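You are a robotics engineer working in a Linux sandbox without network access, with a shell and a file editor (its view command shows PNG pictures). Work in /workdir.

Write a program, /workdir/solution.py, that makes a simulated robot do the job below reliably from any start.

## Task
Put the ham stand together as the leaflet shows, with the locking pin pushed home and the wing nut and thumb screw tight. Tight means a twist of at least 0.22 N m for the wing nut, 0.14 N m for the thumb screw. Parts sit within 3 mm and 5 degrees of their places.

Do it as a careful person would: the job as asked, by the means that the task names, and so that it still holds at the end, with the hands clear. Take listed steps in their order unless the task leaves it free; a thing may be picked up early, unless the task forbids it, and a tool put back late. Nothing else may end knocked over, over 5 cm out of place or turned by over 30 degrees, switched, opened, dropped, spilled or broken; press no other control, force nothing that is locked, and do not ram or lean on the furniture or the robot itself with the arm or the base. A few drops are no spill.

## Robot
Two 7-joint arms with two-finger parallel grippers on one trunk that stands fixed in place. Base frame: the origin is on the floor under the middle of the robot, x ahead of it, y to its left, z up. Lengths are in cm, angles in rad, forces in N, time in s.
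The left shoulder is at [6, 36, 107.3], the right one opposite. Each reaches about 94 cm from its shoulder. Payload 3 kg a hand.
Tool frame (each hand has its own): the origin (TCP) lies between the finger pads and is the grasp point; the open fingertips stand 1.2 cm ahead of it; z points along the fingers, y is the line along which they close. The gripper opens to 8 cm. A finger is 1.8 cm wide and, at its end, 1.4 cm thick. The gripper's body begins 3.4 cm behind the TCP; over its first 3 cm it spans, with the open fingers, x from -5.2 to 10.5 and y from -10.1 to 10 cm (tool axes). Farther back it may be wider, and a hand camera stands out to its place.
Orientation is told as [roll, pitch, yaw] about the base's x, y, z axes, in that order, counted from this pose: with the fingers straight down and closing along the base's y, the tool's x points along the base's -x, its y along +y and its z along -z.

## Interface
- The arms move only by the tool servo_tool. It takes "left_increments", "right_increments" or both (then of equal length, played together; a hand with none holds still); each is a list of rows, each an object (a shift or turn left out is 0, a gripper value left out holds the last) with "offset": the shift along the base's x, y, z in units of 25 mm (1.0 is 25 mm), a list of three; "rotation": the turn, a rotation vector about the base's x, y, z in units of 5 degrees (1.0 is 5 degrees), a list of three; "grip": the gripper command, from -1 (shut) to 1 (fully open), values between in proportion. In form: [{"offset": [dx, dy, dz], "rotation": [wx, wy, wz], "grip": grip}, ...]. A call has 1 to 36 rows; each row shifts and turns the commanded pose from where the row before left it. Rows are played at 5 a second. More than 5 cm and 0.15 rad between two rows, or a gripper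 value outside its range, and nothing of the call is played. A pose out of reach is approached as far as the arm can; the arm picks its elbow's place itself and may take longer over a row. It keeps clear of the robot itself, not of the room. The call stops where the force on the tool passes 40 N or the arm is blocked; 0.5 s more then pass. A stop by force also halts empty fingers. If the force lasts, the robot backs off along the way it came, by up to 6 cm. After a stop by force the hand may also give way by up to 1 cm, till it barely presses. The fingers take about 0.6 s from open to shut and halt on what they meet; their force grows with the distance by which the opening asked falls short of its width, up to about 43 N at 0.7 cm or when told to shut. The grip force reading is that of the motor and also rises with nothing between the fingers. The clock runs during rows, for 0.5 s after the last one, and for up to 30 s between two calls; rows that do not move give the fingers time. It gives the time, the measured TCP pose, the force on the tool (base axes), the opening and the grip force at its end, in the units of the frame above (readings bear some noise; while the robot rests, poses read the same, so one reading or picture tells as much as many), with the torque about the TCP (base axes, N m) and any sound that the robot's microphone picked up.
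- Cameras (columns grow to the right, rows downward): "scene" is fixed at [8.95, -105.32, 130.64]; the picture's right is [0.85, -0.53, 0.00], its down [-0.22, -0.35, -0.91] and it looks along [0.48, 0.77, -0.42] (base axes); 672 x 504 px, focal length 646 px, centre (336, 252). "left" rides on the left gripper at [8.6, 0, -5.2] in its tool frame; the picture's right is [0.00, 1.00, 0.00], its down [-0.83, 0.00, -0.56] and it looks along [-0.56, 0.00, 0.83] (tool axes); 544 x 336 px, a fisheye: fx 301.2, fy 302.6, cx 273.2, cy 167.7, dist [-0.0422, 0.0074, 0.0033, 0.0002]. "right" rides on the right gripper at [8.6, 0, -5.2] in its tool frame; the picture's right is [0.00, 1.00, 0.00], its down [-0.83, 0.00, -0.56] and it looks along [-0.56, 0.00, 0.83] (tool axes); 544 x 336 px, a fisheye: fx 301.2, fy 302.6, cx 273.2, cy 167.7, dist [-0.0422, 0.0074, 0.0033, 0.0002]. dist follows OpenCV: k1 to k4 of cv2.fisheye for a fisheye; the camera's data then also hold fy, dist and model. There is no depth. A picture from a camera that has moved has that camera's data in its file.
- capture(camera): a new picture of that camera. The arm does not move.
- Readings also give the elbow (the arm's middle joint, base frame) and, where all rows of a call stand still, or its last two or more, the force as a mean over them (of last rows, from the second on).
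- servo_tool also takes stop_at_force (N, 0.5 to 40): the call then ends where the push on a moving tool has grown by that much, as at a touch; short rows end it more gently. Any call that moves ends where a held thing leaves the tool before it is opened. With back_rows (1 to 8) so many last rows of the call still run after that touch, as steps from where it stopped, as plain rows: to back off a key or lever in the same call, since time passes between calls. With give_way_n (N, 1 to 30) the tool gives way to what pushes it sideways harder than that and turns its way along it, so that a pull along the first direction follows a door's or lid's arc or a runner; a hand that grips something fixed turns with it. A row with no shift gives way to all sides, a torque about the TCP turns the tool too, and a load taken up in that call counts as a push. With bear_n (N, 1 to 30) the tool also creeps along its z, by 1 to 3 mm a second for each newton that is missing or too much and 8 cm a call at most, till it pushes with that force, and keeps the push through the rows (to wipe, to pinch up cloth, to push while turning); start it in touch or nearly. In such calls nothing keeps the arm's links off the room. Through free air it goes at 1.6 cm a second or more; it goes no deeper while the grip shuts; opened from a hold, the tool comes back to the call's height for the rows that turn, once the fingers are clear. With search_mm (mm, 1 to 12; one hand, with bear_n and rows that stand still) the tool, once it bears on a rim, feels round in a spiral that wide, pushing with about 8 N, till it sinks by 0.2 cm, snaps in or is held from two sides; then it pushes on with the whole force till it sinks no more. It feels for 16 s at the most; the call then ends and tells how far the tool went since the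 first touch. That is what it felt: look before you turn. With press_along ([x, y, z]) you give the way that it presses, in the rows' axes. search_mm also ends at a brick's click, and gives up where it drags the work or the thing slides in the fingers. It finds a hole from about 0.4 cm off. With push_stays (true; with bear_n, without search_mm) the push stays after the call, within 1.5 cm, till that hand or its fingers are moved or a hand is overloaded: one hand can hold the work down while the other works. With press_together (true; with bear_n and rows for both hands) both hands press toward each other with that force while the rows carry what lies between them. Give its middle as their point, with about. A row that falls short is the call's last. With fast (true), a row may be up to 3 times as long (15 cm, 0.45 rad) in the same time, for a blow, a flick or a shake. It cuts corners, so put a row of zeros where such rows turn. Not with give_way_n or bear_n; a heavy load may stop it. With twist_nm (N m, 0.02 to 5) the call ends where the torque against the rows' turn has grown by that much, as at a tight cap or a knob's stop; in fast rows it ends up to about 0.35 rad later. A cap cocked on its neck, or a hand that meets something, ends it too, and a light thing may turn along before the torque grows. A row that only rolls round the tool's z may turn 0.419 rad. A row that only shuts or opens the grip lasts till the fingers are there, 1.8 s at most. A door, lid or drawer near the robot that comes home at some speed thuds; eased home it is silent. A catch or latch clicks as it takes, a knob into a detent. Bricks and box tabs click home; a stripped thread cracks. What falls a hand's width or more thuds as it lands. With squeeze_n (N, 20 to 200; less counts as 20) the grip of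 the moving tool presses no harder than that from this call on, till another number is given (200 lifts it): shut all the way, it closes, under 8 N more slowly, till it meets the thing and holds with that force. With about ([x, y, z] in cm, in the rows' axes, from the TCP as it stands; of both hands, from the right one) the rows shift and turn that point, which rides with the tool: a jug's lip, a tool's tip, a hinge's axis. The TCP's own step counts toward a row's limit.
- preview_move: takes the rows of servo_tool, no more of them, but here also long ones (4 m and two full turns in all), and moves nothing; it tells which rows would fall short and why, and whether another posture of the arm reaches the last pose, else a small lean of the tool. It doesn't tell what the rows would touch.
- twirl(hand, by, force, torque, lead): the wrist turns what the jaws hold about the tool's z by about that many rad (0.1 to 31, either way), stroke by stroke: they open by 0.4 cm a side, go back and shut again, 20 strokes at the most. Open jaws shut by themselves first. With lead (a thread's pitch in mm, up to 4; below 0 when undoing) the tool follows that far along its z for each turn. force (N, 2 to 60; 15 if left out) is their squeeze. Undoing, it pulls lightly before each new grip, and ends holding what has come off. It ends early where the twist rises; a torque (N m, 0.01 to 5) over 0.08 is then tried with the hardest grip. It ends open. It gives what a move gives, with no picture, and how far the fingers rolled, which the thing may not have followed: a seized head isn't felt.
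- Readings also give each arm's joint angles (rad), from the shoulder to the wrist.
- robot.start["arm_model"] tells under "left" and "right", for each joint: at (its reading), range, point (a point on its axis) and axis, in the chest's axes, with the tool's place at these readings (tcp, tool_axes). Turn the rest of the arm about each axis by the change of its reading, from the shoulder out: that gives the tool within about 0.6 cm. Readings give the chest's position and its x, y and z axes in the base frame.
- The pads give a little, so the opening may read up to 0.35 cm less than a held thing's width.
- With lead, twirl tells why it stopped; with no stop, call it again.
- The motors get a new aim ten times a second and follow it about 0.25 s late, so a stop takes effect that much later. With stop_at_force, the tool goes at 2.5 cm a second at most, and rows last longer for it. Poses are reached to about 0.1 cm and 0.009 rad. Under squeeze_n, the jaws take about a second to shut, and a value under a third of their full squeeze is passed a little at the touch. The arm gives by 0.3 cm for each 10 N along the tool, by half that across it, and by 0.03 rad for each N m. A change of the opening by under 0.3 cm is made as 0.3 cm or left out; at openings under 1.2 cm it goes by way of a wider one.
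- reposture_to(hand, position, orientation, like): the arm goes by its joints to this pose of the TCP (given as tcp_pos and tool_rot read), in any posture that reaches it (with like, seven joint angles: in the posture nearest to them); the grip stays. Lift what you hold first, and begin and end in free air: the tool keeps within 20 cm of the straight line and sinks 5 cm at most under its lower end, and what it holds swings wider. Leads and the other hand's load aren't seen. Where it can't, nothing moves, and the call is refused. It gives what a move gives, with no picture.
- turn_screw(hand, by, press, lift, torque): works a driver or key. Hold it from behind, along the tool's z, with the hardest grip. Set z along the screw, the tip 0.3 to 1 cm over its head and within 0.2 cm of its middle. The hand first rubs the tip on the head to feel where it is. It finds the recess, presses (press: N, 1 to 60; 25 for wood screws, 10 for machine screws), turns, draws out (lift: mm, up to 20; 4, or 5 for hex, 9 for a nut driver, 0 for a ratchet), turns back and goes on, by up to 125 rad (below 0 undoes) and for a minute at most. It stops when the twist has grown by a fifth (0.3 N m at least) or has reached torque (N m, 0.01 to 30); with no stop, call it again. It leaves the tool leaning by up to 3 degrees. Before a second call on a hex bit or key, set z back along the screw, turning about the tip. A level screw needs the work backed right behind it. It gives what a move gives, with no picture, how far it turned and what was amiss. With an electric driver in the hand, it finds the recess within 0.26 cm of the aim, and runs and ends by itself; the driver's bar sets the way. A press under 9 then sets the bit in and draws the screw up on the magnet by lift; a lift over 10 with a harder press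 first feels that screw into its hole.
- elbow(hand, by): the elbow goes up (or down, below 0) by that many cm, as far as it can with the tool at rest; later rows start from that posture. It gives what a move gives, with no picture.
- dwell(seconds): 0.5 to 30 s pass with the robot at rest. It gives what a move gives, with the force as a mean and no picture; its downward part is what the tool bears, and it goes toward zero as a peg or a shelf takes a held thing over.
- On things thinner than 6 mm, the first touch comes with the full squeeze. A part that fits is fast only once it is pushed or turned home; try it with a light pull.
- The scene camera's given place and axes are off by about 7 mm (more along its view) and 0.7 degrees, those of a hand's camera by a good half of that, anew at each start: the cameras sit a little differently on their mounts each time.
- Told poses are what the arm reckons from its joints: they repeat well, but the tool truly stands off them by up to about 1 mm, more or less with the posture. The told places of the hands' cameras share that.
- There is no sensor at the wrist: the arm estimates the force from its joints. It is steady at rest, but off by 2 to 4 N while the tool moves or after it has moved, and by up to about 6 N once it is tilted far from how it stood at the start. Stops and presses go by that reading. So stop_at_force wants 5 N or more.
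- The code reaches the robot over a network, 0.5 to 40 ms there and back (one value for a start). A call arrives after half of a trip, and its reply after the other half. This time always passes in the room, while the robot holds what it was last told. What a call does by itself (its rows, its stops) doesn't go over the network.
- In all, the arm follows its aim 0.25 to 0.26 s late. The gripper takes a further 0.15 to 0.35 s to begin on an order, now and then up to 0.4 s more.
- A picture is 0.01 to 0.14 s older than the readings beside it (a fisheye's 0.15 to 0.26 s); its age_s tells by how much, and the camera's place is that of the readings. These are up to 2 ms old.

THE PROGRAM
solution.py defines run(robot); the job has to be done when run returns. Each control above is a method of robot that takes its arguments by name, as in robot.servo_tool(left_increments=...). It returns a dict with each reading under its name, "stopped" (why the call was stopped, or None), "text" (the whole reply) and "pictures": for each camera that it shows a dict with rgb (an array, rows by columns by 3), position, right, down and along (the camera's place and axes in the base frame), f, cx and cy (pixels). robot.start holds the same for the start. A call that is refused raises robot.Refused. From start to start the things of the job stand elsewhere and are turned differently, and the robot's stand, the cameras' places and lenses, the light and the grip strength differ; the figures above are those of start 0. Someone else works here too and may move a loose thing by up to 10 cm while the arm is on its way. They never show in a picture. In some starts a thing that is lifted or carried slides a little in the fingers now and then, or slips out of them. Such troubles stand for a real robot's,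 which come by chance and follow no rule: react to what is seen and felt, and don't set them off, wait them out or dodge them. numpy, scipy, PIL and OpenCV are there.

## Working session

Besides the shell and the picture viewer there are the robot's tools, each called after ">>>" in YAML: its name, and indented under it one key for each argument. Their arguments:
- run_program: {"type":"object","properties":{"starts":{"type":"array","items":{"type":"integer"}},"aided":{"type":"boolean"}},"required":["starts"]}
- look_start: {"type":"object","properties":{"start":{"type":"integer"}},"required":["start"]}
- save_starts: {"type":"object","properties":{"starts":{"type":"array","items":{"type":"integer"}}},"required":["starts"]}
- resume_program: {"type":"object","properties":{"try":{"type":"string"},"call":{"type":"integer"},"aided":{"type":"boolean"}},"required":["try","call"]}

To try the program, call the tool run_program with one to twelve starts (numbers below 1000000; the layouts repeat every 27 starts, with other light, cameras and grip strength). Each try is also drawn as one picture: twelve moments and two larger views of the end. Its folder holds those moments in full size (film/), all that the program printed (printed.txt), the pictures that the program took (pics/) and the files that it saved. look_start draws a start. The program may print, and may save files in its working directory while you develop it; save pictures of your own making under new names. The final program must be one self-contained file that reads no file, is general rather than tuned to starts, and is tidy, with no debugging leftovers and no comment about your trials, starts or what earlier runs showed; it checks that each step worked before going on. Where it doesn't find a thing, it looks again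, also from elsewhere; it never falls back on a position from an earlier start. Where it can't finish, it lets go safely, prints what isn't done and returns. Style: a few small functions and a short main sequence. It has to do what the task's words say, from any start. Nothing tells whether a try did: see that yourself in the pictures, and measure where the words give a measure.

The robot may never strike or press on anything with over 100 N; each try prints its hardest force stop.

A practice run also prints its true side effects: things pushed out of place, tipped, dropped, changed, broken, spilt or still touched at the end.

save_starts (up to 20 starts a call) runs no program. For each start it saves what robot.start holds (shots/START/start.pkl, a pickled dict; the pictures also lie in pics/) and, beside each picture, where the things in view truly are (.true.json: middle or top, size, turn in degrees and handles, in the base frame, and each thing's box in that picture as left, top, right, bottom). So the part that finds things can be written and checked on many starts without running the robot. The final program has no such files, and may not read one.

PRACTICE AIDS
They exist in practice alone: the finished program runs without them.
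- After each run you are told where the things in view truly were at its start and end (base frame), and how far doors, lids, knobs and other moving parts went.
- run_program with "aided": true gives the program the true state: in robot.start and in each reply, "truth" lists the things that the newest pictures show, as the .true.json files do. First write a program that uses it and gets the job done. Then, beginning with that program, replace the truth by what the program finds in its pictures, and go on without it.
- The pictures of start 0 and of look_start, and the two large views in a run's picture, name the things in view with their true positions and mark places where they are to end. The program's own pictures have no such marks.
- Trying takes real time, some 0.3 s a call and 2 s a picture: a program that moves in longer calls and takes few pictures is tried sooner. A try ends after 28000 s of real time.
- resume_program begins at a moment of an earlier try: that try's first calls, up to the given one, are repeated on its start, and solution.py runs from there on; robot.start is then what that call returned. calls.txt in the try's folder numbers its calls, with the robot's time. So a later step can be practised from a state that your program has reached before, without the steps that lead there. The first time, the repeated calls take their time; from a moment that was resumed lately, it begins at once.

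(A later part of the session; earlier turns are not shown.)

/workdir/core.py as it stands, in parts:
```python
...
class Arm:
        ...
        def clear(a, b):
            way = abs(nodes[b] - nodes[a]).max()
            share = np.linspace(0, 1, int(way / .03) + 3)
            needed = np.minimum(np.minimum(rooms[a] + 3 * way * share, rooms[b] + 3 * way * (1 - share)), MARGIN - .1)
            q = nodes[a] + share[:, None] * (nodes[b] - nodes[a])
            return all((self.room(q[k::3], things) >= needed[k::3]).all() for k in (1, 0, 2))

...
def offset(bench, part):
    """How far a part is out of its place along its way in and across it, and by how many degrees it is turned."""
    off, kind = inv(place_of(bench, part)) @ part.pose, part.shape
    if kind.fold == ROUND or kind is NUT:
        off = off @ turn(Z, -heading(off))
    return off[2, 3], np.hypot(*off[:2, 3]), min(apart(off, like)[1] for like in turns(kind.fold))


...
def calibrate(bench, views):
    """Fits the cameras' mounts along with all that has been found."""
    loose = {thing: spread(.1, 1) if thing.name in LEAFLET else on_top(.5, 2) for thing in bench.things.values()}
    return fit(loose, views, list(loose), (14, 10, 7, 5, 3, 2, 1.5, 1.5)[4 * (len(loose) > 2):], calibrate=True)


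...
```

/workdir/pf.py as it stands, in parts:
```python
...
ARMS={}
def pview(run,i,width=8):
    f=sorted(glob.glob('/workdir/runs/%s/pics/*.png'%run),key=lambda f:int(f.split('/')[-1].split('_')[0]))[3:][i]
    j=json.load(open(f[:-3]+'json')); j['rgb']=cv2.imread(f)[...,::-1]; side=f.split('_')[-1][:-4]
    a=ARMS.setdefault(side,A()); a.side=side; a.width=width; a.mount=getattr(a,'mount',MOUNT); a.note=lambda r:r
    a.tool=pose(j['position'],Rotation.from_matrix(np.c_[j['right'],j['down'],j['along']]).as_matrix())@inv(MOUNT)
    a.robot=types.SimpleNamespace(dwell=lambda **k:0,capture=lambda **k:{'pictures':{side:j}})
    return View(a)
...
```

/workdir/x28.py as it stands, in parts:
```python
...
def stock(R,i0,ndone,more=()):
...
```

```bash
cd /workdir; cat src/d_see.py src/e_plan.py
```

```text
# ---------------------------------------------------------------- seeing

FAINT, UNSEEN, SEEN, SURE = .22, .26, .32, .42
DICE = np.random.default_rng(0).normal(size=(1500, 6)) * np.linspace(0, 1, 1500)[:, None] ** .15


class View:
    """A picture from a hand's camera, taken at rest."""

    def __init__(self, arm):
        arm.note(arm.robot.dwell(seconds=.5))
        self.lens = arm.robot.capture(camera=arm.side)['pictures'][arm.side]
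        self.arm, self.tool, self.error = arm, arm.tool, np.zeros(6)
        self.blinds = [Thing('finger', FINGER_SOLID, arm.tool @ finger) for finger in fingers(arm.width)]
        self.image = cv2.GaussianBlur(255 * (self.lens['rgb'].astype(np.float32) / 255) ** 1.5, (0, 0), .7)
        self.size = np.array(self.image.shape[1::-1])
        self.discount([])

    @property
    def camera(self):
        return nudge(self.tool @ self.arm.mount, self.error) if self.error.any() else self.tool @ self.arm.mount

    def project(self, x, y, z):
        """The columns and rows of points that are given in the camera's frame."""
        lens, r = self.lens, np.sqrt(x * x + y * y) + 1e-6
        angle = np.arctan2(r, z)
        square, bent = np.minimum(angle, 1.3) ** 2, 0
        for k in lens['dist'][::-1]:
            bent = (bent + float(k)) * square
        bent = (bent + 1) * angle / r
        return x * bent * float(lens['f']) + float(lens['cx']), y * bent * float(lens['fy']) + float(lens['cy'])

    def pixels(self, points):
        return np.stack(self.project(*carry(inv(self.camera), points).T), -1)

    def covers(self, points, margin):
        pixels = self.pixels(points)
        return ((pixels > -margin) & (pixels < self.size - 1 + margin)).all(-1)

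    def sees(self, points, others):
        """Which of the points are in the picture and not hidden."""
        eye, seen = self.camera[:3, 3], self.covers(points, -4)
        rays = unit(points - eye)
        for other in list(others) + self.blinds:
            to = other.middle - eye
            near = np.flatnonzero(seen & (to @ to - (rays @ to) ** 2 < other.shape.radius ** 2))
            if len(near):
                back = inv(other.pose)
                seen[near] = ~other.shape.hides(carry(back, points[near]), carry(back, eye))
        return seen

    def outline(self, thing, others=None):
        """The points of a thing's edges that it and the others don't hide, their pixels, the edges' normals and lengths."""
        rows = thing.shape.outline(carry(inv(thing.pose), self.camera[:3, 3]))
        if others is not None:
            rows = rows[self.sees(carry(thing.pose, rows[:, :3]), [other for other in others if other is not thing])]
        points = carry(thing.pose, rows[:, :3])
        pixels = self.pixels(points)
        along = (self.pixels(points + .01 * rows[:, 3:6] @ thing.pose[:3, :3].T) - pixels) * 100
        return points, pixels, unit(along)[:, ::-1] * (1, -1), np.linalg.norm(along, axis=1) * rows[:, 12]

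    def offsets(self, pixels, normals, reach):
        """How far along each normal the picture has its edge, and how clear that is, from 0 to 1."""
        steps = np.arange(-reach - 1, reach + 1.01, .5)
        lines = pixels[:, None] + steps[:, None] * normals[:, None]
        lines = [(lines + k * normals[:, None, ::-1] * (1, -1)).astype(np.float32) for k in (-1, 0, 1)]
        profile = np.mean([cv2.remap(self.image, line, None, cv2.INTER_LINEAR, borderMode=cv2.BORDER_REPLICATE) for line in lines], 0)
        slope = np.linalg.norm(profile[:, 2:] - profile[:, :-2], axis=2) / (2 * np.sqrt(profile.mean((1, 2)) + 8))[:, None]
        peak = (slope[:, 1:-1] >= slope[:, :-2]) & (slope[:, 1:-1] > slope[:, 2:])
        merit = peak * np.sqrt(slope[:, 1:-1]) * np.exp(-(steps[2:-2] / reach) ** 2)
        row, best = np.arange(len(pixels)), merit.argmax(1)
        a, b, c = (slope[row, best + k] for k in range(3))
        offset = steps[best + 2] + (.25 * (a - c) / np.minimum(a - 2 * b + c, -1e-6)).clip(-.5, .5)
        return offset, (merit[row, best] > 0) * (b > .12) * b / (b + .4)

    def discount(self, things):
        """Leaves what these things cover out of the edge maps; of a wide slab, only its rim."""
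        self.maps, self.covered = {}, np.zeros(self.size[::-1], np.uint8)
        for thing in things + self.blinds:
            for body in thing.shape.bodies:
                corners = carry(thing.pose, body.hull.points)
                if body.hull.area > 1000:
                    _, pixels, normals, lengths = self.outline(thing, [])
                    ends = pixels[:, None] + (lengths[:, None] * normals[:, ::-1] * (1, -1))[:, None] * [[-.5], [.5]]
                    cv2.polylines(self.covered, ends.round().astype(np.int32), False, 1, 2)
                elif self.covers(corners, 20).any():
                    rim = cv2.convexHull(self.pixels(corners).round().astype(np.int32))
                    cv2.polylines(cv2.fillConvexPoly(self.covered, rim, 1), [rim], True, 1, 2)

    def edge_maps(self, reach):
        """For eight directions: how much more of such an edge lies within reach of a pixel than is usual there."""
        if reach not in self.maps:
            rows, columns = np.gradient(self.image, axis=(0, 1))
            square = ((columns + 1j * rows) ** 2).sum(2) / (cv2.blur(self.image.mean(2), (9, 9)) + 8)
            slope, angle = np.sqrt(abs(square)).astype(np.float32), np.angle(square) / 2
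            grid, across = np.mgrid[:self.size[1], :self.size[0]][::-1], np.array([np.cos(angle), np.sin(angle)])
            crest = np.all([slope >= cv2.remap(slope, *(grid + k * across).astype(np.float32), cv2.INTER_LINEAR) for k in (1, -1)], 0)
            maps, crest = [], crest & (self.covered == 0)
            for way in np.arange(8) * np.pi / 8:
                edges = crest * (slope > .12) * slope / (slope + .4) * np.exp(-6 * np.sin(angle - way) ** 2)
                near = cv2.dilate(edges.astype(np.float32), cv2.getStructuringElement(cv2.MORPH_ELLIPSE, (2 * reach - 1,) * 2))
                maps.append(cv2.GaussianBlur(near, (0, 0), .3 + reach / 3) - .7 * cv2.GaussianBlur(near, (0, 0), 4 * reach) - .03)
            self.maps[reach] = np.pad((np.float16(maps) * (self.covered == 0))[:, 2:-2, 2:-2], ((0, 0), (2, 2), (2, 2)))
        return self.maps[reach]

    def matches(self, thing, steps, blur, count, others=None):
        """The edge maps' values at so many points of a thing's outline, after each of many small steps of it."""
        points, _, normals, lengths = self.outline(thing, others)
        if lengths.sum() < 20:
            return np.zeros((len(steps), 0), np.float32)
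        picks = np.searchsorted(np.cumsum(lengths), np.arange(.5, count) / count * lengths.sum())
        points, ways = points[picks], np.round(np.arctan2(*normals[picks].T[::-1]) * 8 / np.pi).astype(np.int32) % 8
        back, (width, height) = inv(self.camera), map(int, self.size)
        maps = self.edge_maps(int(np.clip(blur * self.lens['f'] / np.linalg.norm(carry(back, thing.middle)) + 1, 2, 5)))
        rates = np.concatenate([np.tile(np.eye(3)[:, None], (1, count, 1)), np.cross(np.eye(3)[:, None], points - thing.middle)])
        rates = np.concatenate([rates @ back[:3, :3].T, carry(back, points)[None]]).transpose(2, 0, 1)
        columns, rows = self.project(*np.c_[steps, np.ones(len(steps))].astype(np.float32) @ rates.astype(np.float32))
        columns, rows = ((at + .5).clip(0, most - 1).astype(np.int32) for at, most in ((columns, width), (rows, height)))
        return maps.take((ways * height + rows) * width + columns)


def merits(thing, steps, views, *options):
    """How strongly the pictures speak for a thing after each of many steps."""
    values = np.hstack([np.zeros((len(steps), 0), np.float32)] + [view.matches(thing, steps, *options) for view in views])
    return values.sum(1) / np.sqrt((values != 0).sum(1) + 40)


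def search(shape, poses, spots, step, views, count):
    """So many different poses, out of all poses at all spots, in which a shape matches the pictures best."""
    found, best = [], []
    cells = np.unique(np.floor((spots - spots.min(0, initial=1e3)) / max(13, 1.2 * shape.radius)), axis=0, return_inverse=True)[1]
    for near in (spots[cells == cell] for cell in set(cells)):
        seeing = [view for view in views if view.covers(near, 0).any()]
        for at in poses:
            scores = merits(Thing('', shape, shift(*near.mean(0)) @ at), np.c_[near - near.mean(0), 0 * near], seeing, .6 * step, 40)
            found += [(scores[k], near[k], at) for k in np.argsort(-scores)[:3]]
    for _, spot, at in sorted(found, key=first_of, reverse=True):
        if all(mismatch(shape, shift(*spot) @ at, other) > 2.5 * step for other in best):
            best.append(shift(*spot) @ at)
            if len(best) == count:
                break
    return best


def mismatch(shape, a, b):
    """How far at most the corners of a shape in one pose are from any in another."""
    corners = shape.corners[::1 + len(shape.corners) // 24]
    return np.linalg.norm(carry(a, corners)[:, None] - carry(b, shape.corners), axis=2).min(1).max()


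def spread(shifts, turns, frame=np.eye(4)):
    """How far a pose may be off: cm along the axes of a frame and degrees about them."""
    return np.kron(np.eye(2), frame[:3, :3]) * np.r_[np.broadcast_to(shifts, 3), np.radians(np.broadcast_to(turns, 3))]


def rough_fit(thing, loose, views, others):
    """Moves a thing, within its spread, to about where its edges match the pictures best."""
    x = np.zeros(6)
    for scale in (1.3, .6, .3):
        steps = scale * DICE
        scores = merits(thing, steps @ loose.T, views, .3 * scale * abs(loose[:3]).max(), 100, others) - .03 * ((x + steps) ** 2).sum(1)
        x += steps[scores.argmax()]
        thing.nudge(loose @ steps[scores.argmax()])


def fit(loose, views, others, reaches=(4, 3, 2, 1.5), calibrate=False):
    """Moves things, given with their spreads, until their edges lie on those in the pictures.

    Each outline may look a little swollen, and the cameras' mounts are fitted too if asked.
    Tells for each thing how well it agrees, from 0 to 1; one that is out of sight gets a middling score.
    """
    arms = list(dict.fromkeys(view.arm for view in views)) if calibrate else []
    spreads = dict(loose) | {view: spread(.04, .05) for view in views[len(views) == 1:]} | {arm: spread(.5, .6) for arm in arms}
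    columns = {key: slice(6 * k, 6 * k + 6) for k, key in enumerate(spreads)}
    x, scores = np.zeros(6 * len(spreads) + len(loose)), np.full(len(loose), UNSEEN)
    for reach in reaches:
        parts = []
        for view, (k, thing) in itertools.product(views, enumerate(loose)):
            points, pixels, normals, lengths = view.outline(thing, others)
            if len(points):
                pull = np.stack([((view.pixels(points + .01 * e) - pixels) * normals).sum(1) * 100 for e in np.eye(3)], 1)
                rates = np.zeros((len(points), len(x)))
                rates[:, -1 - k] = .6 * np.tanh(((pixels - pixels.mean(0)) * normals).sum(1) / 3)
                about_eye = -np.c_[pull, np.cross(points - view.camera[:3, 3], pull)]
                for key, rate in ((thing, np.c_[pull, np.cross(points - thing.middle, pull)]), (view, about_eye),
                                  (view.arm, about_eye @ np.kron(np.eye(2), view.tool[:3, :3]))):
                    if key in spreads:
                        rates[:, columns[key]] = rate @ spreads[key]
                parts.append((rates, *view.offsets(pixels, normals, reach), np.minimum(lengths / 4, 1), np.full(len(points), k)))
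        if not parts:
            break
        rates, offsets, clear, lengths, owners = map(np.concatenate, zip(*parts))
        step = np.zeros(len(x))
        for _ in range(6):
            weights = clear * lengths / (1 + ((offsets - rates @ step) / (reach / 3)) ** 2) ** 2
            step = np.linalg.solve(rates.T @ (rates * weights[:, None]) + np.eye(len(x)), rates.T @ (weights * offsets) - x)
        x[:-len(loose)] += step[:-len(loose)]
        for key in spreads:
            change = spreads[key] @ step[columns[key]]
            if key in loose:
                key.nudge(change)
            elif key in arms:
                key.mount = nudge(key.mount, change)
            else:
                key.error = key.error + change
        hits = clear * lengths * np.exp(-(offsets - rates @ step) ** 2)
        scores = (np.bincount(owners, hits, len(loose)) + 8 * UNSEEN) / (np.bincount(owners, lengths, len(loose)) + 8)
    for view in views:
        view.error = np.zeros(6)
    return scores


# ---------------------------------------------------------------- planning

Stop = collections.namedtuple('Stop', 'pose way cost fold final', defaults=(0, None, False))
Leg = collections.namedtuple('Leg', 'cost arm grasp source target')
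NO_LEG = Leg(np.inf, None, None, None, None)
LIFT = 3.5 * Z


def tool_costs(arm, tools, widths, way, things, backs=BACK):
    """The cost of bringing the open hand to each pose from so far behind, and of drawing it away along the way."""
    widths, behind = np.broadcast_to(widths, len(tools)), tools.copy()
    behind[:, :3, 3] -= np.reshape(backs, (-1, 1)) * tools[:, :3, 2]
    costs, least, tight = np.full(len(tools), np.inf), np.ones(len(tools)), np.zeros(len(tools))
    good = np.flatnonzero(tools[:, 2, 2] < .1)
    good = good[clearances(tools[good], np.vstack(HAND), things, .5) > .08]
    q = np.zeros((len(tools), 7))
    if len(good):
        q[good], costs[good] = arm.chain.solve(tools[good])
    for moved in (tools, behind, shift(*way) @ tools, tools @ shift(z=-BACK / 3), shift(*.4 * unit(way)) @ tools):
        for width in set(widths[np.isfinite(costs)]):
            good = np.flatnonzero(np.isfinite(costs) & (widths == width))
            there, strain = arm.chain.solve(moved[good], q[good], pull=0, rounds=4)
            room = np.minimum(clearances(moved[good], hand_points(width + SLACK), things, .6),
                              clearance(arm.chain.balls(there), things, arm.chain.RADII, far=.6))
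            least[good] = np.minimum(least[good], room + .4 * (moved is tools))
            tight[good] = np.maximum(tight[good], .1 - room)
            costs[good] = np.where(room > -.08, np.maximum(costs[good], strain), np.inf)
    good = np.flatnonzero(np.isfinite(costs))
    costs[good] += 3 * (clearances(shift(z=5) @ behind[good], HAND_SKIN, things, 1.) < 1)
    for tool in arm.shunned:
        costs += 8 * np.exp(-((tools - tool) ** 2 * (4, 4, 4, .05)).sum((1, 2)))
    return costs + 1.5 * (1 + tools[:, 2, 2]) + 8 * (1 - least / .6).clip(0) ** 2 + 100 * tight


def visit(arm, kind, stop, grasps, things):
    """What it costs an arm to hold a part at a stop by each grasp, in its camera's sight, and the best of the like poses of the part."""
    likes = stop.pose @ turns(stop.fold or kind.fold)
    tools = (likes @ np.array([grasp.tool for grasp in grasps])[:, None]).reshape(-1, 4, 4)
    widths, backs = np.repeat([(grasp.width, grasp.back + .5) for grasp in grasps], len(likes), axis=0).T
    costs = tool_costs(arm, tools, widths, stop.way, things, backs)
    good, sight = np.isfinite(costs), np.linspace(arm.mount[:3, 3], (3, 0, -1.8), 8)
    for width in set(widths[good]):
        these = good & (widths == width)
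        shut = clearances(tools[these], hand_points(width - .15)[len(HAND_SKIN):], [thing for thing in things if thing.shape is not kind], .1)
        costs[these] += np.where(shut < -.08, np.inf, 0)
    costs[good] += 3 * (clearances(shift(*stop.way) @ tools[good], sight, things, .7) < .7)
    costs = costs.reshape(-1, len(likes))
    return costs.min(1) + [grasp.cost + grasp.blind * stop.final for grasp in grasps], likes[costs.argmin(1)]


def righted(grasp):
    """A skew grasp as it is once the jaws have squared the part up."""
    return grasp._replace(tool=grasp.tool @ turn(X, -grasp.skew), skew=0) if grasp.skew else grasp


def plan(arms, kind, source, target, waysides, things, hands):
    """The first carry of the cheapest chain found that takes a part by wayside stops to a target, where one of the hands holds it."""
    tables = collections.defaultdict(lambda: np.full(len(kind.grasps), np.nan))

    def costs(arm, stop, which):
        table = tables[arm, id(stop)]
        new = which[np.isnan(table[which])]
        if len(new):
            table[new] = visit(arm, kind, stop, [kind.grasps[k] if stop is source else righted(kind.grasps[k]) for k in new], things)[0]
        return table[which]

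    def carry_by(arm, a, b):
        which = np.arange(len(kind.grasps))
        which = which[np.isfinite(costs(arm, b if b is target else a, which))]
        if not len(which):
            return NO_LEG
        total = costs(arm, a, which) + costs(arm, b, which) + b.cost
        return Leg(total.min(), arm, kind.grasps[which[total.argmin()]], a, b)

    def leg(a, b):
        return min((carry_by(arm, a, b) for arm in (hands if b is target else arms)), key=lambda option: option.cost)

    first = leg(source, target)
    best, ahead, behind = first.cost, [], []
    for count, stop in enumerate(waysides):
        if best < 6 + count / 6:
            break
        ahead.append(leg(source, stop))
        behind.append(leg(stop, target))
        if ahead[-1].cost + behind[-1].cost < best:
            best, first = ahead[-1].cost + behind[-1].cost, ahead[-1]
    if best < np.inf:
        return first
    ahead, behind = (sorted((a for a in legs if a.cost < np.inf), key=lambda a: a.cost) for legs in (ahead, behind))
    for a, b in sorted(itertools.product(ahead, behind), key=lambda pair: pair[0].cost + pair[1].cost):
        if leg(a.target, b.source).cost < np.inf:
            return a
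    return NO_LEG


def waysides(kind, tops, things):
    """Free places on level tops where a part can be put down for a new grasp; the handiest first."""
    stops = []
    for top, spots in tops:
        for spot, rest in itertools.product(spots, kind.headings(kind.rests[:kind.steady], 30)):
            at = top.pose @ shift(*spot) @ rest
            points = carry(at, kind.skin)
            feet = carry(inv(top.pose), points[points[:, 2] < points[:, 2].min() + .1]) - spot
            borne = feet[top.shape.depth(feet + spot - .2 * Z) < 0]
            steady = len(borne) == len(feet) or len(borne) > 2 and (borne.min(0)[:2] < -1.2).all() and (borne.max(0)[:2] > 1.2).all()
            if steady and clearance(points[None] + .7 * Z, things)[0] > .6:
                stops.append(Stop(at, LIFT, 2 + np.hypot(at[0, 3] - 55, at[1, 3]) / 20))
    return sorted(stops, key=lambda stop: stop.cost)
```

```bash
cd /workdir; cat src/c_arm.py; cat x28.py x29.py x30.py x31.py; cat pl.py pw.py
```

```text
# ---------------------------------------------------------------- the arms

MARGIN = 1.6
BACK = 4.


class Trouble(Exception):
    """A step did not work."""


class NoWay(Trouble):
    """An arm cannot get to a pose."""


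class Thing:
    """A shape and where it is."""

    def __init__(self, name, shape, at):
        self.name, self.shape, self.pose = name, shape, at

    @property
    def middle(self):
        return carry(self.pose, self.shape.middle)

    def nudge(self, step):
        """Shifts it and turns it about its middle; an upright round part keeps its heading."""
        step = step * (1, 1, 1, 1, 1, self.shape.fold != ROUND or abs(self.pose[2, 2]) < .95)
        self.pose = nudge(self.pose @ shift(*self.shape.middle), step) @ shift(*-self.shape.middle)


def clearance(points, things, radii=0., far=3.):
    """For each set of points, or of balls, how far it stays from the things; no more than far is told."""
    flat, radii = points.reshape(-1, 3), np.broadcast_to(radii, points.shape[:-1]).ravel()
    least, low, high = np.full(len(flat), far), points.min(-2), points.max(-2)
    reach = far + radii.max()
    for thing in things:
        corners = carry(thing.pose, thing.shape.corners)
        lo, hi = corners.min(0) - reach, corners.max(0) + reach
        near = np.flatnonzero(np.repeat(((high > lo) & (low < hi)).all(-1), points.shape[-2]))
        near = near[((flat[near] > lo) & (flat[near] < hi)).all(1)]
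        if len(near):
            least[near] = np.minimum(least[near], thing.shape.depth(carry(inv(thing.pose), flat[near])) - radii[near])
    return least.reshape(points.shape[:-1]).min(-1)


def clearances(poses, points, things, far=3.):
    """The clearance of the same points at each of many poses."""
    return np.array([room for k in range(0, len(poses), 200) for room in clearance(carry(poses[k:k + 200], points), things, far=far)])


class Chain:
    """The kinematics of one arm, for many postures at once."""
    RADII = np.array([6.5, 5.5, 5.5, 6.5, 6.2, 6.5, 6.8, 6.8, 8.5])

    def __init__(self, start, side):
        model, chest = start['arm_model'][side], pose(start['chest position'], np.transpose(start['chest axes']))
        self.at, (self.low, self.high) = np.array(model['at']), np.transpose(model['range'])
        self.points, self.axes = carry(chest, model['point']), unit(np.array(model['axis']) @ chest[:3, :3].T)
        self.tool, self.mirror = read_pose(start, side), np.sign(self.axes[0, 2])
        self.low, self.high = self.low + (.2, .1, 1.5, .55, .9, .9, .12), self.high - (.2, .1, 1.5, .15, .9, .15, .12)

    def forward(self, q):
        """The tool's poses, and a point and the axis of each joint."""
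        frame, points, axes = np.tile(np.eye(4), (len(q), 1, 1)), [], []
        for point, axis, angle in zip(self.points, self.axes, (q - self.at).T[..., None, None]):
            points.append(carry(frame, point[None])[:, 0])
            axes.append(frame[:, :3, :3] @ axis)
            spin = np.zeros((4, 4))
            spin[:3] = np.c_[np.cross(np.eye(3), axis), np.cross(point, axis)]
            frame = frame @ (np.eye(4) + np.sin(angle) * spin + (1 - np.cos(angle)) * (spin @ spin))
        return frame @ self.tool, np.stack(points, 1), np.stack(axes, 1)

    def seed(self, tools):
        """Elbow-up postures that point the arm at the tools and roll the hand like them."""
        way = tools[:, :3, 3] - 20 * tools[:, :3, 2] - self.points[0]
        q = np.tile([0, .4, 0, 1.7, 0, 1.5, 0], (len(tools), 1))
        q[:, 0] = np.arctan2(way[:, 1], way[:, 0]) * self.mirror
        now, _, axes = self.forward(q)
        spin = tools[:, :3, :3] @ np.swapaxes(now[:, :3, :3], 1, 2)
        sine = (axes[:, 6] * np.cross(np.swapaxes(now[:, :3, :3], 1, 2), np.swapaxes(tools[:, :3, :3], 1, 2)).sum(1)).sum(1)
        cosine = np.trace(spin, axis1=1, axis2=2) - (now[:, :3, 2] * tools[:, :3, 2]).sum(1)
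        middle = (self.low[6] + self.high[6]) / 2
        q[:, 6] = (np.arctan2(sine, cosine) - middle + np.pi) % (2 * np.pi) + middle - np.pi
        return q

    def solve(self, tools, q=None, pull=.1, rounds=16):
        """Postures that come nearest to the tool poses, and the strain in each: infinite where it falls short."""
        q = self.seed(tools) if q is None else np.array(np.broadcast_to(q, (len(tools), 7)))
        for left in range(rounds, -1, -1):
            now, points, axes = self.forward(q)
            miss = np.c_[(tools - now)[:, :3, 3] / 30, np.cross(now[:, :3, :3], tools[:, :3, :3], axis=1).sum(2) / 2]
            if left:
                rates = np.concatenate([np.cross(axes, now[:, None, :3, 3] - points) / 30, axes], 2)
                ease = -pull * (left > 4) * q * (0, 0, 1, 0, .5, 0, 0)
                wanted = miss - (ease[:, None] @ rates)[:, 0]
                rates = rates * np.where((q <= self.low) | (q >= self.high), .1 if left % 4 else 1, 1)[..., None]
                step = ease + (rates @ np.linalg.solve(np.swapaxes(rates, 1, 2) @ rates + .003 * np.eye(6), wanted[..., None]))[..., 0]
                q = (q + step / np.maximum(1, abs(step).max(1, keepdims=True) / .4)).clip(self.low, self.high)
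        room = np.minimum(q - self.low, self.high - q)
        strain = ((1 - room / .4).clip(0) ** 2).sum(1) + .3 * (q[:, 2] ** 2 + q[:, 4] ** 2)
        facing = (now[:, :3, :3] * tools[:, :3, :3]).sum((1, 2)) > 2
        return q, np.where((np.linalg.norm(miss, axis=1) < .003) & facing, strain, np.inf)

    def balls(self, q):
        """Where the balls lie that enclose the wrist and the forearm."""
        tool, points, axes = self.forward(q)
        forearm = [points[:, 5] + self.mirror * (inward * axes[:, 5] - back * axes[:, 4])
                   for back, inward in ((0, 0), (0, 7.5), (9, 6.5), (19, 2), (28, 0))]
        return np.stack([tool[:, :3, 3] - back * tool[:, :3, 2] for back in (14, 19, 25)] + forearm + [points[:, 3]], 1)


def read_pose(reply, side):
    return pose(reply[side + '_tcp_pos'], Rotation.from_euler('xyz', reply[side + '_tool_rot']).as_matrix()) @ turn(Y, 180)


def row_for(a, b):
    step = gap(a, b)
    return dict(offset=list(step[:3] / 2.5), rotation=list(np.degrees(step[3:]) / 5))


def jaws(width):
    return dict(grip=float(np.clip(width / 4 - 1, -1, 1)))


class Arm:
    """One arm: its latest readings, what it holds, and its moves."""

    def __init__(self, robot, side):
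        self.robot, self.side, self.chain = robot, side, Chain(robot.start, side)
        self.aim = self.held = self.hold = self.leg = None
        self.shunned = []
        self.note(robot.start)
        lens = robot.start['pictures'][side]
        self.mount = inv(self.tool) @ pose(lens['position'], Rotation.from_matrix(np.c_[lens['right'], lens['down'], lens['along']]).as_matrix())

    def note(self, reply):
        side = self.side
        self.tool, self.width = read_pose(reply, side), reply[side + '_grip_width']
        self.joints = np.array(reply[side + '_joint angles'])
        self.swung = abs(self.joints[2])
        if self.swung > np.pi / 2:      # the same posture, told with the upper arm not rolled over
            self.joints[:3] = self.joints[:3] * (1, -1, 1) - np.pi * np.sign(self.joints[:3]) * (1, 0, 1)
        if self.held:
            self.held.pose = self.tool @ self.hold
            if self.width < self.leg.grasp.width - .55:
                name, self.held = self.held.name, None
                raise Trouble('the %s has slipped out' % name)
        return reply

    def play(self, rows, **options):
        return self.note(self.robot.servo_tool(**{self.side + '_increments': rows}, **options))

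    def follow(self, poses, **options):
        """Takes the tool through poses that lie a row apart.  Tells why it was stopped, if it was."""
        for first in range(0, len(poses), 36):
            piece = list(poses[first:first + 36])
            rows = [row_for(a, b) for a, b in zip([self.tool if first == 0 else poses[first - 1]] + piece, piece)]
            stopped = self.play(rows, **options)['stopped']
            if stopped:
                return stopped

    def move(self, to, step=2., **options):
        """A straight move."""
        return self.follow(between([self.tool, to], step), **options)

    def settle(self, to):
        """Goes to a pose near by as exactly as the joints' steps allow."""
        for _ in range(5):
            self.move(to, step=.4)
            if apart(self.tool, to)[0] < .045:
                break

    def bear(self, way, newtons, rows=8, **options):
        """Creeps on till the hand pushes with a force."""
        return self.play([{}] * rows, bear_n=newtons, press_along=list(way), **options)

    def twist(self, count):
        """The torque about the upright, as a mean of some readings at rest."""
        return np.mean([self.robot.dwell(seconds=.5)[self.side + '_wrist_torque'][2] for _ in range(count)])

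    def roll(self, degrees, before=(), after=(), **options):
        """Turns the tool clockwise about the upright."""
        count = int(abs(degrees) / 8) + 1
        return self.play([*before, *[row_for(np.eye(4), turn(Z, -degrees / count))] * count, *after], **options)['stopped']

    def wrist_room(self):
        """How many degrees the tool can still roll about its own z: back and on."""
        return sorted(np.degrees(self.chain.mirror * (limit[6] - self.joints[6])) for limit in (self.chain.low, self.chain.high))

    def grip(self, width, **options):
        """Sets the jaws; should the fingertips jam on something, a little higher up."""
        for _ in range(3):
            if not self.play([jaws(width), {}], **options)['stopped']:
                return
            self.move(shift(z=.2) @ self.tool)

    def body(self, tool=None):
        """This arm as a thing in the other one's way: as it stands, or as it would at a tool pose, with some margin."""
        tool, q, margin = (self.tool, self.joints[None], 0) if tool is None else (tool, self.chain.solve(tool[None])[0], 1)
        balls = carry(inv(tool), self.chain.balls(q)[0])
        cube = lathe((.5, -1), (1.05, -.45), (1.05, .45), (.5, 1), n=8)
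        bodies = HAND + [carry(finger, body) for finger in fingers(self.width) for body in FINGER]
        return Thing(self.side + ' arm', Solid(bodies + [at + r * cube for at, r in zip(balls, self.chain.RADII + margin)]), tool)

    def room(self, q, things, tools=None, width=None):
        """The clearance of the arm, and of what it holds, in each of these postures."""
        points = hand_points(self.width if width is None else width)
        if self.held:
            points = np.vstack([points, carry(self.hold, self.held.shape.skin)])
        tools = self.chain.forward(q)[0] if tools is None else tools
        return np.minimum(clearances(tools, points, things), clearance(self.chain.balls(q), things, self.chain.RADII))

    def route(self, to, end, things):
        """The shortest clear chain of straight joint moves to a posture, by way of postures round both ends and high between them."""
        scattered = np.random.default_rng(0).normal((-.5, 0, 1), 1, (60, 3)) * np.linspace(1.5, 9, 60)[:, None]
        offsets = np.vstack([np.outer((3, 6, 10, 15, 22, 30), Z), scattered])
        middle = (self.joints + end) / 2
        high = shift(-8, 0, 20) @ self.chain.forward(middle[None])[0][0]
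        nodes = np.vstack([self.chain.solve(np.array([shift(*offset) @ at for offset in offsets[::k]]), q)[0]
                           for at, q, k in ((self.tool, self.joints, 1), (to, end, 1), (high, middle, 3))])
        nodes = np.vstack([self.joints, end, nodes[self.room(nodes, things) > MARGIN]])
        rooms = self.room(nodes, things)
        rooms[:2] -= .1 + abs(rooms[:2]) / 2
        lengths = np.linalg.norm((nodes[:, None] - nodes) * (1, 1, .7, .7, .4, .4, .2), axis=2) + .1
        if self.held:       # should it slip, it must not fall far nor off the table
            x, _, z = self.chain.forward(nodes)[0][:, :3, 3].T
            risk = (z - z[:2].min()).clip(0) / 8 + (x[:2].min() + 2 - x).clip(0) / 2
            lengths *= 1 + risk[:, None] + risk

        @functools.cache
        def clear(a, b):
            way = abs(nodes[b] - nodes[a]).max()
            share = np.linspace(0, 1, int(way / .03) + 3)
            needed = np.minimum(np.minimum(rooms[a] + 3 * way * share, rooms[b] + 3 * way * (1 - share)), MARGIN - .1)
            q = nodes[a] + share[:, None] * (nodes[b] - nodes[a])
            return all((self.room(q[k::3], things) >= needed[k::3]).all() for k in (1, 0, 2))

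        for _ in range(600):
            before, path = dijkstra(lengths, indices=0, return_predecessors=True)[1], [1]
            if before[1] < 0:
                break
            while path[0]:
                path.insert(0, before[path[0]])
            edges = sorted(zip(path, path[1:]), key=lambda edge: rooms[list(edge)].min())
            blocked = next((edge for edge in edges if not clear(*edge)), None)
            if not blocked:
                return nodes[path]
            lengths[blocked] = 0
            lengths[:, [node for node in blocked if node > 1]] *= 1.1
        raise NoWay('the %s arm finds no free way' % self.side)

    def travel(self, to, things):
        """Goes to a pose round whatever is in the way."""
        for _ in range(3):
            (end,), (strain,) = self.chain.solve(to[None], self.chain.solve((to @ shift(z=BACK))[None])[0], pull=0)
            if np.isinf(strain):
                raise NoWay('the %s arm cannot reach' % self.side)
            corners, poses = self.route(to, end, things), [self.tool]
            for a, b in zip(corners, corners[1:]):
                tools = self.chain.forward(np.linspace(a, b, 30))[0]
                errors = np.linspace(gap(tools[0], poses[-1]), gap(tools[-1], to) * (b == end).all(), 30)
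                poses += between([nudge(*pair) for pair in zip(tools, errors)], 3.)
            stopped = self.follow(poses[1:])
            if stopped:
                raise Trouble(stopped)
            distance, angle = apart(self.tool, to)
            if distance < .4 and angle < 2:
                return
        raise NoWay('the %s arm falls short' % self.side)


def between(poses, step):
    """Poses along a path, at most step cm and 7 degrees apart and closer at its ends; the first is left out."""
    steps = np.array([gap(a, b) for a, b in zip(poses, poses[1:])])
    along = np.r_[0, np.cumsum(np.maximum(np.linalg.norm(steps[:, :3], axis=1) / step, np.linalg.norm(steps[:, 3:], axis=1) / .12) + 1e-6)]
    for count in itertools.count(max(1, int(along[-1]))):
        pace = np.minimum(np.minimum(np.arange(count) + 1, count - np.arange(count)) * .6 / step, 1)
        if pace.sum() >= along[-1]:
            break
    places = np.interp(np.cumsum(pace) / pace.sum() * along[-1], along, np.arange(len(poses)))
    return [nudge(poses[k], steps[k] * (place - k)) for place in places for k in [min(int(place), len(steps) - 1)]]
from pf import *
import pickle,time
def stock(R,i0,ndone,more=()):
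    V=[pview(R,i) for i in range(i0,i0+10)]
    b=Bench.__new__(Bench); b.things={}; b.done=[]; b.arms=[]
    for name,shape,yaws in (('board',BOARD,range(-135,-44,3)),('base',BASE,range(0,360,3))):
        t=Thing(name,shape,None); g=guesses(b,t,[turn(Z,y) for y in yaws],grid((70,0),42,1.2),1.2,V[:2]); t.pose=flat(g[0][1],TABLE); b.things[name]=t
    calibrate(b,V); b.first=[t.pose for t in b.things.values()]
    for n in list(LEAFLET)[:ndone]:
        k,r,p=LEAFLET[n]; b.things[n]=Thing(n,k,b.things[r].pose@p)
    for n in list(LEAFLET)[ndone:]:
        p=Thing(n,LEAFLET[n][0],None)
        if n in HOLDERS and confirm(b,p,[b.first[0]@HOLDERS[n]],V[2:]): b.things[n]=p
    b.arms=[types.SimpleNamespace(held=None,chain=types.SimpleNamespace(points=[np.array([6,y,107])])) for y in (36,-36)]
    return b,V
def show(g,k): return ' '.join('%.2f%s'%(s,carry(p,k.middle).round(1)) for s,p in g)
if __name__=='__main__':
    R='048_start377'; b,V=stock(R,31,1); print(list(b.things),[(t.pose[:3,3].round(1),heading(t.pose).round()) for t in list(b.things.values())[:2]])
    k=BLOCK; P=Thing('second block',k,None); step=min(1.2,k.radius/4.5); print(k.radius,step)
    C=[pview(R,i) for i in (41,42,43)]
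    for pics,c,r in ((C,np.array([81,0,80]),12),(V,carry(b.first[0],(10,4,0)),58)):
        spots=resting_spots(b,c,r,step)
        for rest in k.rests:
            t0=time.time(); g=guesses(b,P,k.headings([rest],np.degrees(step/k.radius)),spots,step,pics); print(show(g,k),'%.0fs'%(time.time()-t0))
from x28 import *
R='048_start377'; b,V=stock(R,31,1); k=BLOCK; P=Thing('second block',k,None); step=min(1.2,k.radius/4.5)
b.things['collar']=Thing('collar',COLLAR,None); print(confirm(b,b.things['collar'],[b.things['collar'].__setattr__('pose',np.eye(4)) or shift(72,11.5,81.4)@turn(Z,-90)],V[2:]))
def aim(C):
    A=0;B=0
    for v in C:
        d=unit(v.camera[:3,:3]@np.array([0,-.1,1])); M=np.eye(3)-np.outer(d,d); A=A+M; B=B+M@v.camera[:3,3]
    return np.linalg.solve(A,B)
for i in range(41,62,3): print(aim([pview(R,j) for j in range(i,i+3)]).round(1),end=' ')
C=[pview(R,i) for i in (41,42,43)]; c=aim(C); s=.8*step
g=guesses(b,P,k.headings(k.leans,min(20,np.degrees(s/k.radius))),resting_spots(b,c,1.1*k.radius,s),s,C); print('\n',show(g,k),len(k.leans),[np.degrees(np.arccos(p[2,2])).round() for _,p in g])
rng=np.random.default_rng(0)
for _ in range(10):
    c2=c+rng.normal(size=3)*(1.5,.7,0)+(1,.3,0)
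    g=guesses(b,P,k.headings(k.leans,min(20,np.degrees(s/k.radius))),resting_spots(b,c2,1.1*k.radius,s),s,C); print(c2.round(1),show(g[:2],k),[np.degrees(np.arccos(p[2,2])).round() for _,p in g[:2]])
from x28 import *
R='048_start372'; b,V=stock(R,75,8); k=NUT; P=Thing('wing nut',k,None); s=.8*k.radius/4.5
C=[pview(R,i) for i in (88,89,90)]
g=guesses(b,P,k.headings(k.leans,min(20,np.degrees(s/k.radius))),resting_spots(b,np.array([85.8,8.4,80]),2.5,s),s,C); print(show(g,k),[np.degrees(np.arccos(p[2,2])).round() for _,p in g])
pickle.dump({n:t.pose for n,t in b.things.items()}|{'wing nut':g[0][1]},open('/tmp/s372.pkl','wb')); print(g[0][1].round(2))
from mc import *
import pickle
b=scene(21,'wing nut'); P=pickle.load(open('/tmp/s372.pkl','rb'))
for n,p in P.items(): b.things[n].pose=p
b.first=[P['board'],P['base']]; W=b.things['wing nut']; print(carry(inv(P['board']),W.middle).round(1),grasp_cost(b,W))
T=b.obstacles(None,W)
f=lambda th:[visit(a,NUT,Stop(W.pose,LIFT),NUT.grasps,th)[0].min().round(1) for a in b.arms]
print('none',f([]),'table',f([t for t in T if t.name=='fence'][:1]))
for i,t in enumerate(T):
    r=f([x for x in T if x is not t])
    if min(r)<99: print('without',i,t.name,r)
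ways=ways_out(b,W); print([(P['board'][:3,:3].T@w)[:2].round() for w in ways[:30]])
points=carry(W.pose,NUT.skin); tools=shift(*points[points[:, 2] > points[:, 2].max() - .15].mean(0) + .2 * Z) @ TIPS
for a in b.arms:
    c=tool_costs(a,tools,-SLACK,LIFT,T); print(a.side,c.min(),np.isfinite(c).sum(),tools[c.argmin()][:3,2].round(2))
    for i,t in enumerate(T):
        c=tool_costs(a,tools,-SLACK,LIFT,[x for x in T if x is not t])
        if c.min()<20: print('  drag without',i,t.name,c.min().round(1))
core.locate=lambda b,p,v,l:print('to',carry(inv(P['board'])@l[0],NUT.middle).round(1))
print(dislodge(b,W))
"pl.py RUN FROM TO: the pictures of a final try with call, clock, camera place and the tool's tilt"
import sys,glob,json,numpy as np
R='/workdir/runs/'+sys.argv[1]
F=sorted(glob.glob(R+'/pics/*.json'),key=lambda f:int(f.split('/')[-1].split('_')[0]))[3:]
C=[l.split() for l in open(R+'/calls.txt')]; cap=[c for c in C if c[3]=='capture']; out=[]
for i,(f,c) in enumerate(zip(F,cap)):
    j=json.load(open(f)); p,a,d=(np.array(j[k]) for k in('position','along','down')); z=.83*a-.56*d; x=-.56*a-.83*d; t=p-8.6*x+5.2*z
    if len(sys.argv)==2:
        if p[0]<37 and p[2]>123 and 'left' in f: out.append('%d(c%s)'%(i,c[0]))
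    elif int(sys.argv[2])<=i<int(sys.argv[3]): out.append('%d c%s %s%s t%.0f%s'%(i,c[0],f.split('_')[-1][0],t.round(1),np.degrees(np.arccos(-z[2]/np.linalg.norm(z))),'\n' if len(out)%3==2 else ' |'))
print(*out)
"pw.py RUN '[ids]' [width] [x0 y0 x1 y1]: chosen pictures of a final try"
import sys,glob,cv2,numpy as np
F=sorted(glob.glob('/workdir/runs/%s/pics/*.png'%sys.argv[1]),key=lambda f:int(f.split('/')[-1].split('_')[0]))[3:]
w=int(sys.argv[3]) if len(sys.argv)>3 else 400; x0,y0,x1,y1=map(int,sys.argv[4:8]) if len(sys.argv)>4 else (0,0,544,336); ims=[]
for i in eval(sys.argv[2]):
    im=cv2.resize(cv2.imread(F[i])[y0:y1,x0:x1],(w,w*(y1-y0)//(x1-x0)),interpolation=cv2.INTER_AREA); cv2.putText(im,'%d %s'%(i,F[i].split('_')[-1][0]),(3,14),0,.5,(0,0,255),1); ims.append(im)
n=1600//w; ims+=[ims[0]*0]*(-len(ims)%n)
cv2.imwrite('/tmp/a.png',np.vstack([np.hstack(ims[k:k+n]) for k in range(0,len(ims),n)]))
```

```bash
cd /workdir; cat pf.py; cat runs/048_start358/printed.txt; ls runs/048_start358; python pl.py 048_start358 140 160
```

```text
"views from a final try's pictures"
import glob,json,cv2,numpy as np,types
from core import *
class A: pass
MOUNT=pose((8.6,0,-5.2),Rotation.from_matrix(np.c_[(0,1,0),(-.83,0,-.56),(-.56,0,.83)]).as_matrix())
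ARMS={}
def pview(run,i,width=8):
    f=sorted(glob.glob('/workdir/runs/%s/pics/*.png'%run),key=lambda f:int(f.split('/')[-1].split('_')[0]))[3:][i]
    j=json.load(open(f[:-3]+'json')); j['rgb']=cv2.imread(f)[...,::-1]; side=f.split('_')[-1][:-4]
    a=ARMS.setdefault(side,A()); a.side=side; a.width=width; a.mount=getattr(a,'mount',MOUNT); a.note=lambda r:r
    a.tool=pose(j['position'],Rotation.from_matrix(np.c_[j['right'],j['down'],j['along']]).as_matrix())@inv(MOUNT)
    a.robot=types.SimpleNamespace(dwell=lambda **k:0,capture=lambda **k:{'pictures':{side:j}})
    return View(a)
def draw(v,things):
    im=np.ascontiguousarray(v.lens['rgb'][...,::-1]); im=cv2.resize(np.uint8(255*(im/255)**.7),None,fx=1.45,fy=1.45)
    for t in things:
        for p in v.outline(t,things)[1]: cv2.circle(im,tuple(int(x) for x in (p+.5)*1.45),1,(0,255,0),-1)
    return im
Trouble: the upright has slipped out
Trouble: the pin has slipped out
Trouble: the wing nut has slipped out
Trouble: the thumb screw is out of its place
Trouble: the thumb screw is out of its place
Trouble: the thumb screw is out of its place
Trouble: the thumb screw is out of its place
The ham stand is together.
calls.txt
film
film.png
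pics
printed.txt
solution.py
140 c790 r[ 71.2 -26.3 113.1] t3 | 141 c799 r[ 71.1 -26.3 114.5] t1 | 142 c803 r[ 71.1 -26.3 113.8] t1
 143 c825 r[ 71.2 -26.2 113.6] t1 | 144 c829 l[ 43.9  26.9 120. ] t0 | 145 c831 r[ 44.  -21.  120.1] t0
 146 c835 l[72.4 12.3 99.2] t30 | 147 c838 l[67.3  6.8 99.5] t0 | 148 c841 l[72.  10.9 99.6] t0
 149 c844 l[75.2  5.6 99.5] t0 | 150 c848 r[ 67.3 -37.3 102.1] t0 | 151 c851 r[ 72.6 -37.9 102.1] t0
 152 c855 r[ 69.8 -34.1 107.8] t15 | 153 c858 r[ 60.6 -26.5 104.3] t15 | 154 c861 r[ 70.3 -31.7 116.8] t30
 155 c864 r[ 71.9 -26.8 118.3] t0 | 156 c869 l[ 44.   22.4 120. ] t0 | 157 c871 r[ 43.9 -25.7 120.2] t0
 158 c875 l[72.4 12.4 99.2] t30 | 159 c878 l[67.5  6.8 99.5] t0 |
```

```bash
cd /workdir; python pw.py 048_start358 "[141,142,143,154,155,168,171,172]" 400
```

```text
(no output)
```

View /tmp/a.png

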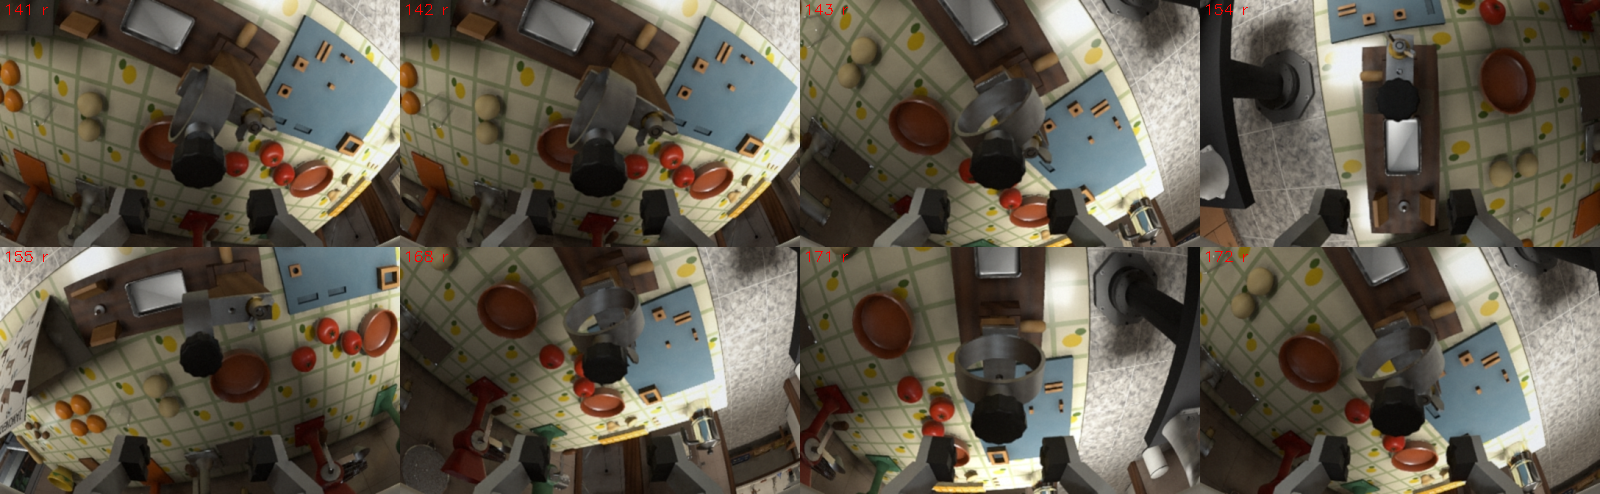

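```bash
cd /workdir; cat > x32.py <<'E'
from x28 import *
import sys
R='048_start358'
for i0 in (144,173,202,231,260):
    ARMS.clear()
    b,V=stock(R,i0,10)
    V+=[pview(R,i) for i in (i0+10,i0+11)]
    sc=dict(zip(b.things,calibrate(b,V)))
    print(i0,{n:round(float(s),2) for n,s in sc.items()}, np.round(offset(b,b.things['thumb screw']),2),np.round(offset(b,b.things['collar']),2))
E
OMP_NUM_THREADS=1 python x32.py
```

```text
144 {'board': 0.65, 'base': 0.52, 'first block': 0.59, 'second block': 0.56, 'spike': 0.56, 'dish': 0.48, 'upright': 0.43, 'pin': 0.63, 'collar': 0.47, 'washer': 0.43, 'wing nut': 0.26, 'thumb screw': 0.16} [-0.03  0.23  0.3 ] [0.02 0.08 1.6 ]
173 {'board': 0.64, 'base': 0.52, 'first block': 0.57, 'second block': 0.56, 'spike': 0.57, 'dish': 0.47, 'upright': 0.44, 'pin': 0.63, 'collar': 0.45, 'washer': 0.43, 'wing nut': 0.26, 'thumb screw': 0.18} [-0.04  0.21  0.4 ] [0.02 0.12 1.72]
202 {'board': 0.63, 'base': 0.51, 'first block': 0.54, 'second block': 0.56, 'spike': 0.58, 'dish': 0.49, 'upright': 0.44, 'pin': 0.62, 'collar': 0.46, 'washer': 0.39, 'wing nut': 0.28, 'thumb screw': 0.28} [-0.01  0.14  0.18] [-0.01  0.07  1.85]
231 {'board': 0.64, 'base': 0.52, 'first block': 0.58, 'second block': 0.57, 'spike': 0.58, 'dish': 0.47, 'upright': 0.44, 'pin': 0.62, 'collar': 0.46, 'washer': 0.39, 'wing nut': 0.26, 'thumb screw': 0.16} [-0.03  0.23  0.17] [0.01 0.08 1.47]
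260 {'board': 0.64, 'base': 0.52, 'first block': 0.56, 'second block': 0.56, 'spike': 0.55, 'dish': 0.48, 'upright': 0.44, 'pin': 0.63, 'collar': 0.47, 'washer': 0.4, 'wing nut': 0.26, 'thumb screw': 0.3} [-0.04  0.13  0.21] [-0.    0.07  1.68]
```

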